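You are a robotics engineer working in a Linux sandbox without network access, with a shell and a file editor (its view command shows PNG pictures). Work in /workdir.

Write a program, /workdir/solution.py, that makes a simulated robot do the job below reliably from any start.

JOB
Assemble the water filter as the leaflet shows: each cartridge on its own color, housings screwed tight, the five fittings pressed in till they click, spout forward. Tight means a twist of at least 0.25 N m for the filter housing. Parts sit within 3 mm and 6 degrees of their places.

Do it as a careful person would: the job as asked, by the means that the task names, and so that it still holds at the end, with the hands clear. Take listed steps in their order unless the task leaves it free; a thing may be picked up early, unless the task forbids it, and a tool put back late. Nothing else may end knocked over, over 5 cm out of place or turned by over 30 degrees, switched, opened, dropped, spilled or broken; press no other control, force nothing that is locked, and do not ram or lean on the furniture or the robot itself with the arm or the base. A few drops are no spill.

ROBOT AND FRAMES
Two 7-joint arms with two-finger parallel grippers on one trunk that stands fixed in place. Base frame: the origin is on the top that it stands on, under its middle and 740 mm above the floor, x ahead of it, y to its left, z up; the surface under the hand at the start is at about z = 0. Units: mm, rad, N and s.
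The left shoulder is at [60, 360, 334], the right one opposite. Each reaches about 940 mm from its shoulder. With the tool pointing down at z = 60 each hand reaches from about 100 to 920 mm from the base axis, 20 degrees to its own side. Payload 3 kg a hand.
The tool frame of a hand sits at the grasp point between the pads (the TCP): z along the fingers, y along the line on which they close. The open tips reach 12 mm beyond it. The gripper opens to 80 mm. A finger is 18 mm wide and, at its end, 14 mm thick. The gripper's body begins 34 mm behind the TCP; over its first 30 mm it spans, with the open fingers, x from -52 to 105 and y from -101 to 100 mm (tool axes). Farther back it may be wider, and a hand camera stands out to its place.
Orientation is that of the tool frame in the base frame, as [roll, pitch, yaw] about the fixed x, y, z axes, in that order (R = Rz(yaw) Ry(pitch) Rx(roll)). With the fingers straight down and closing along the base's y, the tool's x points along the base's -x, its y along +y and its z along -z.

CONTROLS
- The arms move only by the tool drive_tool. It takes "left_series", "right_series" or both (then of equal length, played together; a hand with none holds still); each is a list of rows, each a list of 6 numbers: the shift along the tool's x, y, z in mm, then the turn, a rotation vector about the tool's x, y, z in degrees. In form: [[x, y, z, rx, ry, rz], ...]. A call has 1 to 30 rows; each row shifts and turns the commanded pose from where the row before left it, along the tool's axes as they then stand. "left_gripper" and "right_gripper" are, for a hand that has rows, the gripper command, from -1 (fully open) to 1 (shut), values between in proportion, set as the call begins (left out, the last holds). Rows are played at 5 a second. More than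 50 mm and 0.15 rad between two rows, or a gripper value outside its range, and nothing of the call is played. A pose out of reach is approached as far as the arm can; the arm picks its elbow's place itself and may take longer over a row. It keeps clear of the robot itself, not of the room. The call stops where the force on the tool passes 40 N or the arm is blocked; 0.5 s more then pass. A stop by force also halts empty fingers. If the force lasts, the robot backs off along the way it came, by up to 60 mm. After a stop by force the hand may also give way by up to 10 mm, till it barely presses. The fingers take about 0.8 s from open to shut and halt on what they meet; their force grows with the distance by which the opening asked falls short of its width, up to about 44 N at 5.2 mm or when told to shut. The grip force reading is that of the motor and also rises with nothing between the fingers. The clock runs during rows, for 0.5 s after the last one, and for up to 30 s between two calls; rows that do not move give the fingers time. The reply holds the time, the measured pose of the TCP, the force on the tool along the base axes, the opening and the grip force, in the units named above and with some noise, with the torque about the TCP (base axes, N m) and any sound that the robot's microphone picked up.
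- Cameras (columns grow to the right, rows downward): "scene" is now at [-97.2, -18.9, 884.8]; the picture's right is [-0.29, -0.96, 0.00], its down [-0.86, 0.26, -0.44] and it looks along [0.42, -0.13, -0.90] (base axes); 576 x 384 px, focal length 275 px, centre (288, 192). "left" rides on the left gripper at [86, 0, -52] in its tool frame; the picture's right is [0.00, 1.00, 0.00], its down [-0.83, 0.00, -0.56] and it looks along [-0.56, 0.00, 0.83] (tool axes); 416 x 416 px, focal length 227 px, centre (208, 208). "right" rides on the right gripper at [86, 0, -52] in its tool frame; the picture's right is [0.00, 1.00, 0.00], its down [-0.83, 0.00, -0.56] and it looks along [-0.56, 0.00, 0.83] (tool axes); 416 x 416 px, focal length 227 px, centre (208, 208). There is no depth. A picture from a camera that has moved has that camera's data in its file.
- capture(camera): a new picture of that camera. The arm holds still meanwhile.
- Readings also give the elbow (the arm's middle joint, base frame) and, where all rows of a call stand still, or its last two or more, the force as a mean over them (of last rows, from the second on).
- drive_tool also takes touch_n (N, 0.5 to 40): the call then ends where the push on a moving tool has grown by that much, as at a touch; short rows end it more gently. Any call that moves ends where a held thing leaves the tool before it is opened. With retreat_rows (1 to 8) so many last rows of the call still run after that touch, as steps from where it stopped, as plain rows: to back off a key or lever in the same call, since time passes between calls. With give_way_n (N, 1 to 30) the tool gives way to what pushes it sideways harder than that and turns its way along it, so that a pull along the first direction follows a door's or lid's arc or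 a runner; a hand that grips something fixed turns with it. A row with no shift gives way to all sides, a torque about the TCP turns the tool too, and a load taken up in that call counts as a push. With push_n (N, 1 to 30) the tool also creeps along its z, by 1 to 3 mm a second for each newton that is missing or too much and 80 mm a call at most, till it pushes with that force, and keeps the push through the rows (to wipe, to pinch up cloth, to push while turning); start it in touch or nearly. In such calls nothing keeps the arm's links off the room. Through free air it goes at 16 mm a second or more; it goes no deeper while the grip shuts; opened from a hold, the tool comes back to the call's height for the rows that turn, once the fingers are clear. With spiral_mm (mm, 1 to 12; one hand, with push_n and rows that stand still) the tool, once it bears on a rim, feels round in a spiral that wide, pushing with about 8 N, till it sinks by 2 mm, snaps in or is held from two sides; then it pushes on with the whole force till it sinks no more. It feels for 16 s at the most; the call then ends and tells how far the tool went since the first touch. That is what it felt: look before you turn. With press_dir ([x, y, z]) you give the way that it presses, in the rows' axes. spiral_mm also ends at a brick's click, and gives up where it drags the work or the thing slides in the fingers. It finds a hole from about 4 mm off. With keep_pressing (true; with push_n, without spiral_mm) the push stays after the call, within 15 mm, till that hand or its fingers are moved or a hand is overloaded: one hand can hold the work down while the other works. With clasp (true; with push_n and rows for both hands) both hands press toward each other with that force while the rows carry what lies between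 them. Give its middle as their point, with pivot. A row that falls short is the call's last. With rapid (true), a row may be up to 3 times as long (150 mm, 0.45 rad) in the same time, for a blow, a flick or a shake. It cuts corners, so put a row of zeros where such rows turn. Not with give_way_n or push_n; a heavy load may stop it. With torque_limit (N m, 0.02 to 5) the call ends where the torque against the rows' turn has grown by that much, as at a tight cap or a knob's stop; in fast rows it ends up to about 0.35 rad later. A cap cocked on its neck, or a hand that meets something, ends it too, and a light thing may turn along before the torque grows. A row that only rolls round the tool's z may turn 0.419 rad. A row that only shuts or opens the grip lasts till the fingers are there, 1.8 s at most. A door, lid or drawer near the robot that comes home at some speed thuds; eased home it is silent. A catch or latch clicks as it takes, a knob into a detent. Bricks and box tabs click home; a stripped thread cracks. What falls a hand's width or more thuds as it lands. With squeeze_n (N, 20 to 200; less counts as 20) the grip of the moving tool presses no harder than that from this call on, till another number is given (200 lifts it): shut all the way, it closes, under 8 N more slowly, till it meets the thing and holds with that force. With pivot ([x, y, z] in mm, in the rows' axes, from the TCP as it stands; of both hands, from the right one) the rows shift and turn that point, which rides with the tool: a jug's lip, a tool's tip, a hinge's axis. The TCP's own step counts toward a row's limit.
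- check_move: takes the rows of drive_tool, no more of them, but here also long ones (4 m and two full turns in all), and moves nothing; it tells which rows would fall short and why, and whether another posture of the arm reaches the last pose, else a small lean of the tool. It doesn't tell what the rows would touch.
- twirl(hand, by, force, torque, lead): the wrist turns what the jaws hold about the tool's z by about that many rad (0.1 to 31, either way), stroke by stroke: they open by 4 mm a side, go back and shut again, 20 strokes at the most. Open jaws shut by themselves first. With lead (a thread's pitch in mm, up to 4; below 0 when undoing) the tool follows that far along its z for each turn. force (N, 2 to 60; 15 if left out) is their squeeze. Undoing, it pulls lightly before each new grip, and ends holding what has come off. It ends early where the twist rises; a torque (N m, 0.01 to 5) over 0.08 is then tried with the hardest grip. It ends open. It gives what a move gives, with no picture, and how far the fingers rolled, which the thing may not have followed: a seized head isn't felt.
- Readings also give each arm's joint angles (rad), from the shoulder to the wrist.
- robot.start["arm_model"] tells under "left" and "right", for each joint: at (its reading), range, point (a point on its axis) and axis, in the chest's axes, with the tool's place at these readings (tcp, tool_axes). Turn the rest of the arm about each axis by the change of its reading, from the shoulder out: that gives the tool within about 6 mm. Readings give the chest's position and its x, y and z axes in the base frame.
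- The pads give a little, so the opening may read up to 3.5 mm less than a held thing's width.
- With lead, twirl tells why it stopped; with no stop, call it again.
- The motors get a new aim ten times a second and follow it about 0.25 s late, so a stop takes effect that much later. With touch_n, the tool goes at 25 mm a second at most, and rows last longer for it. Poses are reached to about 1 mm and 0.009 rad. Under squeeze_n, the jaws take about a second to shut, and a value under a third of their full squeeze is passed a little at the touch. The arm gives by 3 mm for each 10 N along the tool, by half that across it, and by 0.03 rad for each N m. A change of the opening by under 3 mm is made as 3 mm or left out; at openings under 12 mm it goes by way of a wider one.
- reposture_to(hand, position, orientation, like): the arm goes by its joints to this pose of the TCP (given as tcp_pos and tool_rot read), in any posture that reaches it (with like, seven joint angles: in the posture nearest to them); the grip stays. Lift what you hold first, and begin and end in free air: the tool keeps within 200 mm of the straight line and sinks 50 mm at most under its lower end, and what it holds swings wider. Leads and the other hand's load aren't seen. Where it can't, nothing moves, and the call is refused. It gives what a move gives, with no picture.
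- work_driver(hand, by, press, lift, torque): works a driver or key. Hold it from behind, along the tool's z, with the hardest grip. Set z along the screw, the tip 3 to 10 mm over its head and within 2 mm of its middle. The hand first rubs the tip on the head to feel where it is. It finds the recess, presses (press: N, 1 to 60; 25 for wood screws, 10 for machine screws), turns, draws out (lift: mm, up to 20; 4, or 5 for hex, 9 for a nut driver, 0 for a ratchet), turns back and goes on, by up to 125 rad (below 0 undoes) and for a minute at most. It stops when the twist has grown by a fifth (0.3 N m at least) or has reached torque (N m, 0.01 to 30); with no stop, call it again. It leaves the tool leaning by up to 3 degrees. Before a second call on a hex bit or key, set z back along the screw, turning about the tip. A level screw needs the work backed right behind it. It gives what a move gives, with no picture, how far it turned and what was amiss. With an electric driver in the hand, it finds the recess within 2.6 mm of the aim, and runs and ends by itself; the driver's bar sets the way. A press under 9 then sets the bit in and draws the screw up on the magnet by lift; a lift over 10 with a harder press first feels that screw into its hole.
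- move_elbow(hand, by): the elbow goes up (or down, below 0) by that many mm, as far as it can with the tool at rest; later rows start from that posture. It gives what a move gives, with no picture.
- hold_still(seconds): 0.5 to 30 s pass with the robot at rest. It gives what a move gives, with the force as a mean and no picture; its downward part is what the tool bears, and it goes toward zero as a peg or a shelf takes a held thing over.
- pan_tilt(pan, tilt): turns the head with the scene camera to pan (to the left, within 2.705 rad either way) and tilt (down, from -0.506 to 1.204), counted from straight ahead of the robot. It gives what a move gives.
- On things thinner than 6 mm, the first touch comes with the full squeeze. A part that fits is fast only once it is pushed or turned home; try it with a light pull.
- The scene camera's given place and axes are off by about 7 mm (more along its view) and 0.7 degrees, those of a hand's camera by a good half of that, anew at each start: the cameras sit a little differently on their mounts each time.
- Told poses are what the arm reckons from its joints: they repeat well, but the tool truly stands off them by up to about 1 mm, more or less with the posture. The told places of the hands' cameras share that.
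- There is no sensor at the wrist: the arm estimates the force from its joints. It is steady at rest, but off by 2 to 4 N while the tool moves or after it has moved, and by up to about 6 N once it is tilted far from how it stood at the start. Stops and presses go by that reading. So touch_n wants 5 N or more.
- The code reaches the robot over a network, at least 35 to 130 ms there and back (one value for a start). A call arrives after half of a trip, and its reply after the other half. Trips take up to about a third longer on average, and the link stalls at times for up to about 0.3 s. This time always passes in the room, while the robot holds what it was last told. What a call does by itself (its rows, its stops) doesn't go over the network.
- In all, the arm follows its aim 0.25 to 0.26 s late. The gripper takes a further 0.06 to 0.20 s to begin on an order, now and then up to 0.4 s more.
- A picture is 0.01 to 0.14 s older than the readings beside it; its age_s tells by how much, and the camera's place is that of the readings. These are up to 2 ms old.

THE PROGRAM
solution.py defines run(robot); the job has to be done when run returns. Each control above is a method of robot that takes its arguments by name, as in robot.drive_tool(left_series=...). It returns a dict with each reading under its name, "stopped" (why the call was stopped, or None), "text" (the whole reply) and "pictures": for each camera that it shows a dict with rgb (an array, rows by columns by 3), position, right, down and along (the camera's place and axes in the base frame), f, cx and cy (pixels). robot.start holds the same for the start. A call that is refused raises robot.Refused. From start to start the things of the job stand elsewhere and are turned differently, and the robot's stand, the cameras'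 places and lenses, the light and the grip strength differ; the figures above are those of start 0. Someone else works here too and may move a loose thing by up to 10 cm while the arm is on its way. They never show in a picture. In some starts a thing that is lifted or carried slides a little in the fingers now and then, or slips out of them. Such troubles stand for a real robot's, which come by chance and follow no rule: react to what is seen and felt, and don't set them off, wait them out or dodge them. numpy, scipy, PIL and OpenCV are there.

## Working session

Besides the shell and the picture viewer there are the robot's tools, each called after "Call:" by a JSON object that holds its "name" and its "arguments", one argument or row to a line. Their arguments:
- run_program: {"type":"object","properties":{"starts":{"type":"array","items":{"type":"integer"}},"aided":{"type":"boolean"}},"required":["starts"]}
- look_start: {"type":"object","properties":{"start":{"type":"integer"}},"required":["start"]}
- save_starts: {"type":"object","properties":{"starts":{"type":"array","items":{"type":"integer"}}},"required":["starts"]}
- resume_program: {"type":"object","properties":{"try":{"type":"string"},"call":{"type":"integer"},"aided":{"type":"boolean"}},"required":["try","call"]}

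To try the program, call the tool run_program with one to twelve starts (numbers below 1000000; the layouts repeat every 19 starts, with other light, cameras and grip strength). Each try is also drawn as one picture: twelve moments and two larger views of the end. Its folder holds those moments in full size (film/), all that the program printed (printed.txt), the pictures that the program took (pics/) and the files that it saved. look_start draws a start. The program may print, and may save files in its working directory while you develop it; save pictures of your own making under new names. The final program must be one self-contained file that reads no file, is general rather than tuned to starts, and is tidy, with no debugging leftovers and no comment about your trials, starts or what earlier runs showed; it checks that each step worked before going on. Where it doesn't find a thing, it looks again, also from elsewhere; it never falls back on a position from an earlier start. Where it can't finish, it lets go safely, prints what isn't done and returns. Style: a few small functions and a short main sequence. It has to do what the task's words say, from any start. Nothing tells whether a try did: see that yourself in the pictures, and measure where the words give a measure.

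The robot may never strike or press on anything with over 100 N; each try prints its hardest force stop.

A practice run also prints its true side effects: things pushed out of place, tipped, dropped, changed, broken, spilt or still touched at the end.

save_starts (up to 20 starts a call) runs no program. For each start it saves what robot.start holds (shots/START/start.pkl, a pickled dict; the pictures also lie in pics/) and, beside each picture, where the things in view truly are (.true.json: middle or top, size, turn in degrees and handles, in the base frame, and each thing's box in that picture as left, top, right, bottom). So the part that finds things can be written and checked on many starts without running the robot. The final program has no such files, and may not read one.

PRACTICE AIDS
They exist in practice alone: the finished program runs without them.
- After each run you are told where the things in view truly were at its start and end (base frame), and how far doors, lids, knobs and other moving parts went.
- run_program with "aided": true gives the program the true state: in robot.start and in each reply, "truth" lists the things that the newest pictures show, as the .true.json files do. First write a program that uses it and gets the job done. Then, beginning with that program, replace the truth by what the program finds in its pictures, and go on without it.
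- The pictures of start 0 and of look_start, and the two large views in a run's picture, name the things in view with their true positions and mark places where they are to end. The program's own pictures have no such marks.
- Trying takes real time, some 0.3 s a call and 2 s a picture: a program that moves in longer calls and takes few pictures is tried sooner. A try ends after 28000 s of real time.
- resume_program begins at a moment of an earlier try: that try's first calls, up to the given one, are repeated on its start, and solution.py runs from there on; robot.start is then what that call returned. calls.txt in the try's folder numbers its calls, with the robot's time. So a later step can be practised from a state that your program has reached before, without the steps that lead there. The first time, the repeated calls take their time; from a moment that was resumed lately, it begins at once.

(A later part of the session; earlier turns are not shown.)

View /workdir/v/s206b.png

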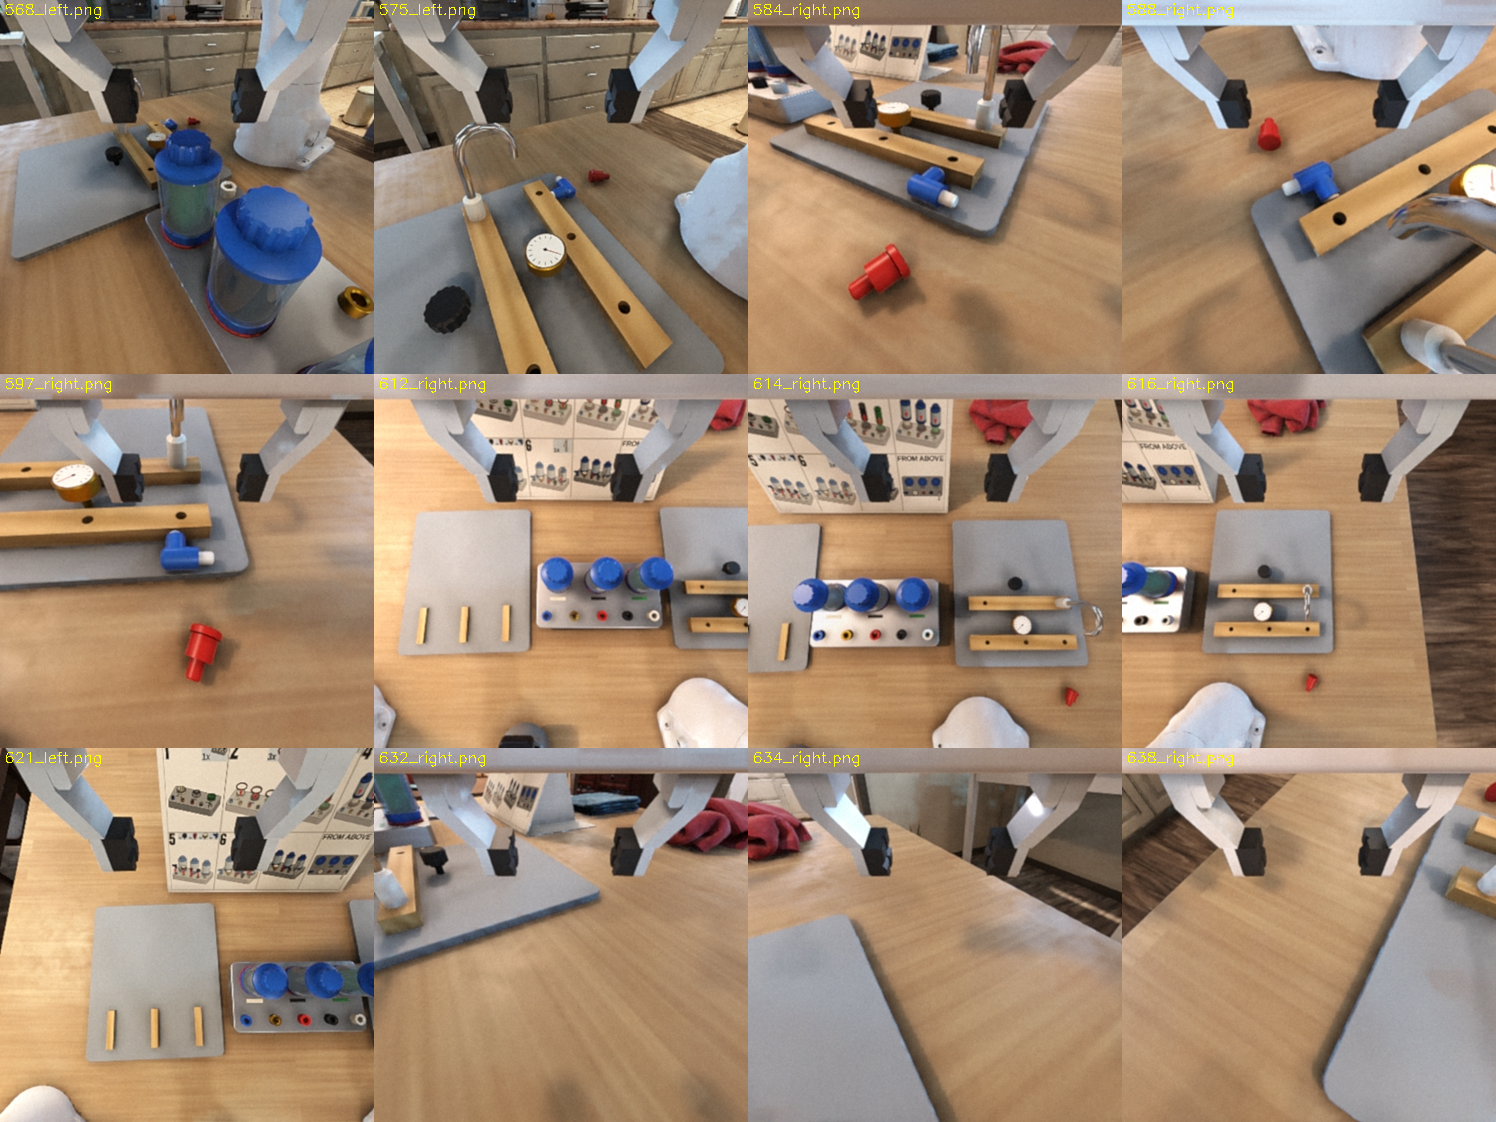

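View /workdir/runs/041_start209/film.png

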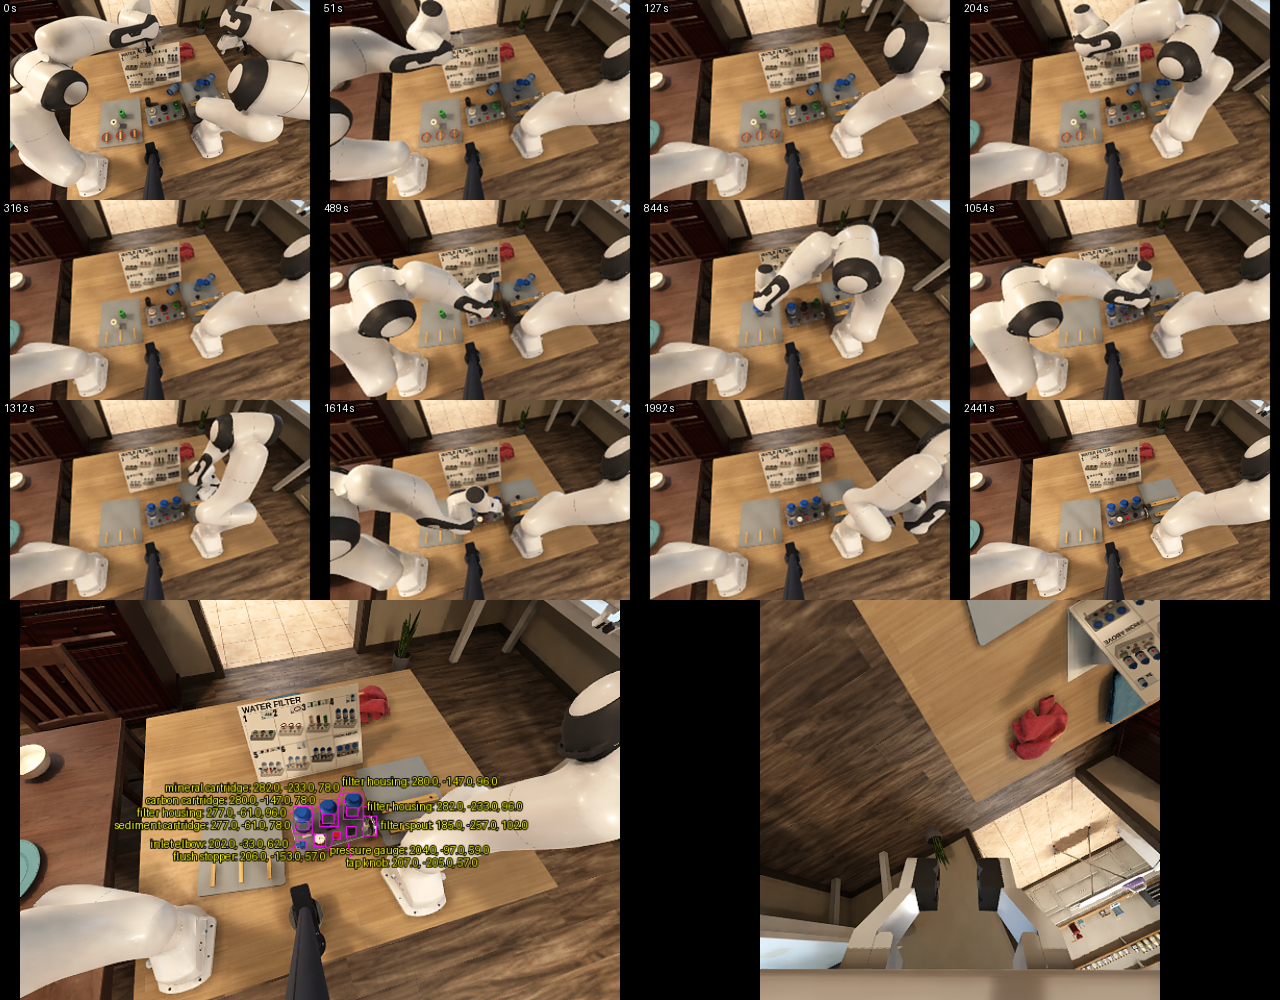

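View /workdir/runs/041_start200/film.png

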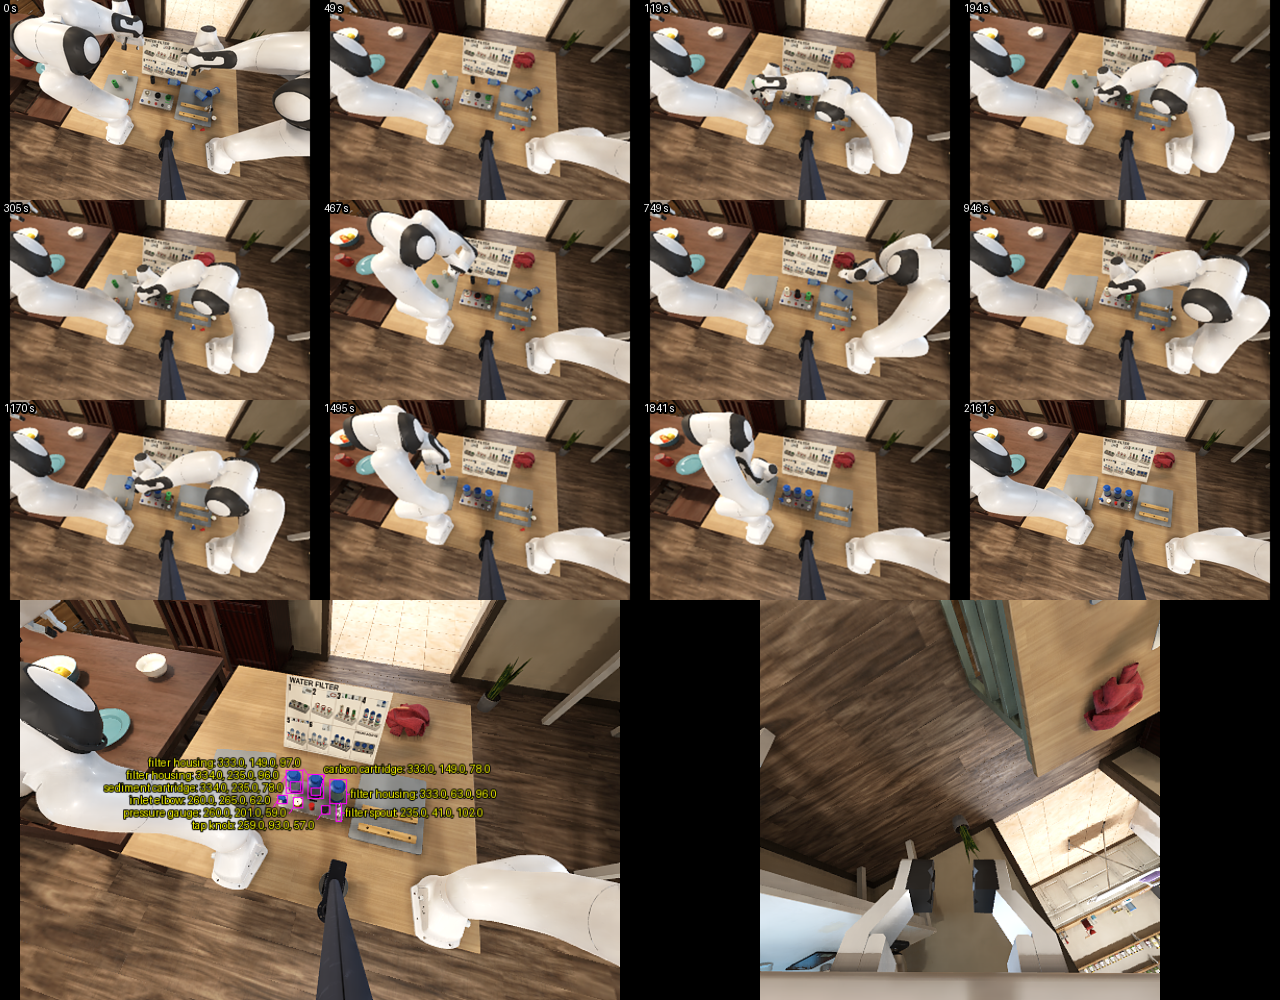

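```bash
cd /workdir && sed -n 1510,1849p solution.py; for s in runs/041_start*; do echo "== $s: $(tail -1 $s/printed.txt)"; cmp -s $s/solution.py solution.py || echo DIFFERENT; done
```

```text
PAD_GIVE = 1.0      # by which the opening reads less than the width of what is held
SLIGHT = 4 * DEG    # an error of heading so small that half of it may be the cameras' own


def raised(pose, height):
    return shift(z=height) @ pose


def sighted(cell, thing, view, tool):
    """A tool pose that was planned at a thing, moved to where this hand's camera sees the thing.

    The more level the camera looks, the less is made of what it tells along its line of sight.
    """
    (_, score), pose = refit(cell, thing, [view], (30, 30, 0, 0, 0, 0.03 * (thing.model.radius > 100)), (5, 3, 1.5, 1))
    if score < 0.9 * FOUND or norm(pose[:3, 3] - thing.pose[:3, 3]) > 8:
        raise Setback(f"the {thing.name} is not where it was")
    moved = pose @ inv(thing.pose) @ tool
    x, y, z = (tool - view.camera)[:3, 3]
    doubt = 0.36 * np.outer((x, y, 0), (x, y, 0)) / (0.36 * (x * x + y * y) + z * z)
    return shift(*doubt @ (tool - moved)[:3, 3]) @ moved


def check_in_hand(arm, view):
    """Correct the pose of the held, upright part by what the hand's camera shows of it across its line of sight."""
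    part, middle = arm.held, arm.held.middle()
    pose = fit(part.model, part.pose, [view], (5, 3, 1.5, 1, 1), (3, 3, 3, 0.02, 0.02, 0.15 * (not part.model.round)))
    sight = (middle - view.camera[:3, 3]) / norm(middle - view.camera[:3, 3])
    off = apply(pose, part.model.middle[None])[0] - middle
    twist = heading(pose @ inv(part.pose)) * (abs(sight[2]) > 0.6)      # a level view doesn't tell the heading
    if abs(twist) > 7 * DEG:
        raise Setback("it sits askew in the fingers")
    moved = shift(*middle + 0.75 * (off - off @ sight * sight)) @ turn("z", 0.75 * twist) @ shift(*-middle)
    arm.carry(part, inv(arm.pose) @ moved @ part.pose)


def hover(hold):
    """Bring the hand to above a hold, and take a picture from there."""
    hold.arm.travel(hold.q)
    return hold.arm.capture()


def lower(arm, goal, gentle=8.0):
    """Go straight down to a pose, the last stretch slowly, and stop at a touch. Returns the height still to go."""
    arm.ceiling = max(arm.ceiling, arm.pose[2, 3])
    over = raised(goal, max(arm.pose[2, 3] - goal[2, 3] - 5, gentle))
    if arm.slide(over, touch_n=15) and arm.slide(raised(goal, gentle), touch_n=12):
        arm.slide(goal, 1.5, touch_n=7)
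    return arm.pose[2, 3] - goal[2, 3]


def lift(arm):
    """Go straight up to where the hand came down from."""
    if arm.ceiling > arm.pose[2, 3] + 2 and not arm.slide(raised(arm.pose, arm.ceiling - arm.pose[2, 3]), 15):
        raise Setback("the hand could not be lifted")


def pull_out(arm):
    """Draw the held fitting gently out of the hole that it stands in; where it jams, rock it free."""
    clear = raised(arm.pose, STEM + 3)
    for angle in np.radians((2, 2, 3, 3, 4, 4)):
        if arm.slide(clear, 1.5, touch_n=6):
            return
        here, stem = arm.pose, shift(*arm.held.pose[:3, 3]) @ shift(z=STEM / 2)
        for rocked in stem @ turn("z", circle(4)) @ turn("x", angle) @ turn("z", -circle(4)) @ inv(stem) @ here:
            arm.slide(rocked)
        arm.slide(here)
    raise Setback("it sticks in its hole")


def push(arm, force, **options):
    arm.rows(np.zeros((8, 6)), push_n=force, press_dir=(-arm.pose[2, :3]).tolist(), **options)


@contextlib.contextmanager
def holding(cell, part, hold):
    """Come down on a part and grip it; afterwards, whatever happens, let go of it and draw the hand up."""
    arm, grip = hold.arm, hold.grip
    opening, deeper = min(grip.width + grip.play, 80), 4 * (part.model is RING)
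    part.tried.append(hold.tool)
    try:
        arm.grip(opening)
        tool = sighted(cell, part, hover(hold), hold.tool)
        if lower(arm, raised(tool, -deeper) @ shift(z=-grip.back), 8 + deeper) > 3 + deeper:
            part.tried += [hold.tool] * (not cell.reply["stopped"])     # what is out of reach isn't worth a second try
            raise Setback("the hand did not get down to it")
        if grip.back:
            arm.slide(tool, 1.5, touch_n=7)
        if not 1.5 < arm.grip(0) < opening - 2 or abs(arm.read("opening") + PAD_GIVE - grip.width) > grip.doubt:
            raise Setback("the fingers did not close on it")
        arm.carry(part, shift(*difference(arm.pose, tool)[:3] * (1, 0, 1)) @ inv(grip.frame))
        yield
    except Setback:
        if arm.held:
            lower(arm, raised(arm.pose, -arm.pose[2, 3]))
        raise
    finally:
        arm.let_go(opening)
        if grip.back:
            arm.slide(arm.pose @ shift(z=-grip.back), touch_n=12)
        lift(arm)


def guide_in(arm, part, tool, force):
    """Lower a part onto its peg or into its hole; if it meets the rim, feel round for the way in."""
    rim, clicks = part.kind.rim, arm.cell.clicks
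    if lower(arm, raised(tool, -3), rim + 9) - 3 > rim / 2 or part.model is HOUSING:
        push(arm, force, spiral_mm=5)
    if arm.pose[2, 3] - tool[2, 3] > max(rim / 2 + 2, 7) and arm.cell.clicks == clicks:
        raise Setback("it did not go in")


def screw_tight(cell, arm):
    """Screw the held housing down. Returns whether it got tight."""
    for _ in range(3):
        reply = cell.call("twirl", hand=arm.side, by=14, force=30, torque=TWIST, lead=2)
        if "rose to the torque" in reply["text"]:
            return True
    return False


def fasten(cell, arm, part, clicks):
    """Screw or press home a part that is held in its seat. clicks: how many had been heard before it got there."""
    if part.model is HOUSING:
        part.fast = screw_tight(cell, arm)
    elif part.model in FITTINGS:
        for force in (22, 30):
            if cell.clicks == clicks:
                push(arm, force)
        part.fast = cell.clicks > clicks
    else:
        push(arm, 28)
        part.fast = True


def insert(cell, arm, part, tool):
    """Fit the held part into its seat. One whose heading matters is left standing loose, to be looked at first."""
    clicks = cell.clicks
    if part.model in (SPOUT, ELBOW):
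        guide_in(arm, part, tool, 8)
        part.fast = cell.clicks > clicks
    else:
        guide_in(arm, part, tool, 10 if part.model is HOUSING else 20)
        fasten(cell, arm, part, clicks)
        if part.model in FITTINGS and not part.fast:
            raise Setback("it did not click home")


def put(cell, part, hold, stop):
    """Take the held part to a stop, and set it down or fit it there."""
    arm = hold.arm
    lift(arm)
    view = hover(hold)
    if stop.fixture is cell.base and part.model not in (RING, HOUSING, SPOUT):
        check_in_hand(arm, view)
    tool = hold.tool @ inv(hold.grip.frame) @ inv(arm.in_hand)
    if stop.fixture:
        tool = sighted(cell, stop.fixture, view, tool)
    if not stop.fixture or part.model is RING:  # a ring is let go just over its neck
        if lower(arm, tool if stop.fixture else raised(tool, -7), 14) > 35:
            raise Setback("something is in the way where it is to go")
    elif stop.fixture is cell.base:
        insert(cell, arm, part, tool)
    else:
        guide_in(arm, part, tool, 8)
    if stop.fixture is cell.base:
        arm.carry(part, inv(arm.pose) @ cell.seat(part))


def move(cell, part, start, end, stop):
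    """Take a part from where it is to a stop; if that goes wrong, put it back."""
    in_hole = any(norm(hole[:3, 3] - part.pose[:3, 3]) < 6 for hole in cell.peg_holes())
    origin, part.fast = Stop(part.pose, 0, cell.peg_board if in_hole else None), False
    with holding(cell, part, start):
        if part.model in FITTINGS and lean(part.pose) < 20 * DEG:
            pull_out(start.arm)
        try:
            put(cell, part, end, stop)
        except Setback:
            if start.arm.held:
                part.tried.append(end.tool)
                put(cell, part, start, origin)
                start.arm.held = None
            raise


def best_hold(cell, part, grips, pose, any_side=True):
    holds = [find_hold(arm, part, grip, pose, any_side) for arm in cell.arms for grip in grips]
    if not any(holds):
        raise Setback("no way of reaching it in its seat was found")
    return min(filter(None, holds), key=lambda hold: hold.cost + hold.grip.cost)


def refasten(cell, part):
    """Grip a part that stands loose in its seat and turn it to its heading. If that takes little, screw or press it home."""
    hold = best_hold(cell, part, [grip for grip in part.kind.grips if grip.upright], part.pose)
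    seat, error, arm, clicks = cell.seat(part), heading_error(cell, part), hold.arm, cell.clicks
    slight = abs(error) < SLIGHT
    with holding(cell, part, hold):
        if not part.model.round:
            arm.slide(seat @ turn("z", -error / 2 if slight else -error) @ inv(seat) @ arm.pose, torque_limit=0.5)
        if slight:
            fasten(cell, arm, part, clicks)


def press_home(cell, part):
    """Press on top of a fitting that stands loose in its port, with the tips of the shut fingers: they cannot turn it."""
    part.pressed = True
    pokes = [Grip(turn("z", a) @ shift(z=part.model.high[2] + 1) @ turn("y", tilt) @ DOWN @ shift(9 * np.sign(tilt), 0, -12),
                  0, 0, 4 * abs(tilt), True) for tilt in np.radians((0, 12, -12, 25, -25, 40, -40)) for a in circle(12)]
    hold, clicks = best_hold(cell, part, pokes, part.pose), cell.clicks
    part.tried.append(hold.tool)
    hold.arm.grip(0)
    if lower(hold.arm, raised(sighted(cell, part, hover(hold), hold.tool), -5), 12) < 12:
        fasten(cell, hold.arm, part, clicks)
    lift(hold.arm)
    hold.arm.grip(40)


def settle_ring(cell, part):
    """Sweep a ring that hangs on its neck to the middle, and push it down with the tips of the open fingers."""
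    x, y, _ = apply(inv(cell.seat(part)), part.middle()[None])[0]
    size, play = 2 * RING.high[0], min(2 * np.hypot(x, y) + 6, 21)
    sweeps = [Grip(turn("z", np.arctan2(x, -y) + a) @ shift(z=13) @ DOWN, size, play, 12 * np.sin(a) ** 2, True)
              for a in circle(24)]
    hold = best_hold(cell, part, sweeps, cell.seat(part), any_side=False)
    arm = hold.arm
    part.tried.append(hold.tool)
    arm.grip(size + play)
    tool = sighted(cell, cell.base, hover(hold), hold.tool)
    lower(arm, raised(tool, -3), 24)
    arm.grip(size - 1)
    arm.grip(size + play)
    if arm.slide(raised(tool, 30), touch_n=12):
        arm.grip(size - 7)
        lower(arm, raised(tool, 5), 20)
    lift(arm)


# ---------------------------------------------------------------- the job

def leaflet_steps():
    """The parts, step by step as the leaflet has them."""
    def fitting(name, kind, port, turned=0):
        return Part(name, kind, shift(*PORTS[port], PORT_TOP - STEM) @ turn("z", turned * DEG))

    cartridges = {"white": "sediment cartridge", "black": "carbon cartridge", "green": "mineral cartridge"}
    return [[Part("seal ring", RING_KIND, shift(*at, BASE_TOP)) for at in NECKS.values()],
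            [Part(name, CARTRIDGE_KINDS[paint], shift(*NECKS[paint], BASE_TOP)) for paint, name in cartridges.items()],
            [Part("filter housing", HOUSING_KIND, shift(*at, 44.5)) for at in NECKS.values()],
            [fitting("inlet elbow", ELBOW_KIND, "blue", 90), fitting("pressure gauge", GAUGE_KIND, "brass"),
             fitting("flush stopper", STOPPER_KIND, "red"), fitting("tap knob", KNOB_KIND, "black")],
            [fitting("filter spout", SPOUT_KIND, "white")]]


def next_move(cell, part):
    """The part to move next for this one's sake, and the move: its own if there is one, else a move that makes room."""
    loose = [other for other in neighbours(part.model, part.pose, cell.things, 130)
             if isinstance(other, Part) and other is not part and not other.fast]
    groups = [[other] for other in sorted(loose, key=lambda other: -other.model.radius)] + [loose] * (len(loose) > 1)
    for planner in (plan,) if has_holds(cell, part, 4) else (plan, plan_out):
        with contextlib.suppress(Setback):
            return part, planner(cell, part)
        for group in groups[:None if planner is plan_out else len(loose)]:
            with contextlib.suppress(Setback):
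                with cell.supposing(dict.fromkeys(group)):
                    start, end, _ = planner(cell, part)
                space = np.vstack([space_of(start), space_of(end)])
                other = min(group, key=lambda other: other.model.distance(other.pose, space_of(start)).min())
                locate(cell, other)
                return other, plan_aside(cell, other, space)
    part.tried = []                             # with nothing else left, what failed before may be tried again
    raise Setback("no way of gripping it was found")


def fit_part(cell, part):
    """Look at a part and do the next thing that it needs, until it is fast and is seen in its seat."""
    for _ in range(7):
        locate(cell, part)
        if part.fast and not in_seat(cell, part):       # the base may have been moved along with it
            look_over(cell)
            locate(cell, part)
        if not in_seat(cell, part):
            mover, plan_of_move = next_move(cell, part)
            move(cell, mover, *plan_of_move)
        elif part.model is RING and part.middle()[2] > BASE_TOP + 5.5:
            settle_ring(cell, part)
        elif part.model is ELBOW and not (part.fast or part.pressed) and abs(heading_error(cell, part)) < SLIGHT:
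            press_home(cell, part)
        elif part.model is not RING and not part.fast:
            refasten(cell, part)
        elif abs(heading_error(cell, part)) > 6 * DEG:
            raise Setback("it has snapped in askew")
        else:
            part.done, part.fast, part.pose = True, True, cell.seat(part)
            return


def free_hemmed_in(cell, earlier, step):
    """Move those of a step's parts off the filter base that could not be gripped once the earlier ones stand on it."""
    space = np.vstack([move_balls(cell.seat(part), part.kind.balls) for part in earlier]) + (0, 0, 0, 70)
    for part in step:
        if part.pose is not None and part.model.distance(part.pose, space).min() < 0:
            with cell.supposing({other: cell.seat(other) for other in earlier}):
                free = has_holds(cell, part, 1)
            if not free:
                with contextlib.suppress(Setback):
                    locate(cell, part)
                    move(cell, part, *plan_aside(cell, part, space))


def do_step(cell, step):
    """Fit the parts of one step, in several rounds; after a setback, the table is looked over anew."""
    for part in step * 10:
        try:
            if not part.done:
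                fit_part(cell, part)
        except Setback as setback:
            print(f"{part.name}: {setback}")
            with contextlib.suppress(Setback):
                look_over(cell)
    if not all(part.done for part in step):
        raise Setback("a step of the leaflet could not be finished")


def run(robot):
    cell, steps = Cell(robot), leaflet_steps()
    parts = sum(steps, [])
    try:
        take_stock(cell, parts)
        for number, step in enumerate(steps, 1):
            if step[0].model is not RING and number < len(steps):
                free_hemmed_in(cell, sum(steps[:number], []), steps[number])
            do_step(cell, step)
    except Setback as setback:
        print(f"Stopped: {setback}")
    for arm in cell.arms:
        with contextlib.suppress(Setback):
            arm.travel(PARKED)
    left = [part.name for part in parts if not part.done]
    print("Not done: " + ", ".join(left) if left else "The water filter is assembled.")
== runs/041_start200: The water filter is assembled.
== runs/041_start201: The water filter is assembled.
== runs/041_start202: The water filter is assembled.
== runs/041_start203: The water filter is assembled.
== runs/041_start204: The water filter is assembled.
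== runs/041_start205: The water filter is assembled.
== runs/041_start206: Not done: inlet elbow, filter spout
== runs/041_start207: The water filter is assembled.
== runs/041_start208: The water filter is assembled.
== runs/041_start209: The water filter is assembled.
== runs/041_start210: The water filter is assembled.
== runs/041_start211: The water filter is assembled.
```

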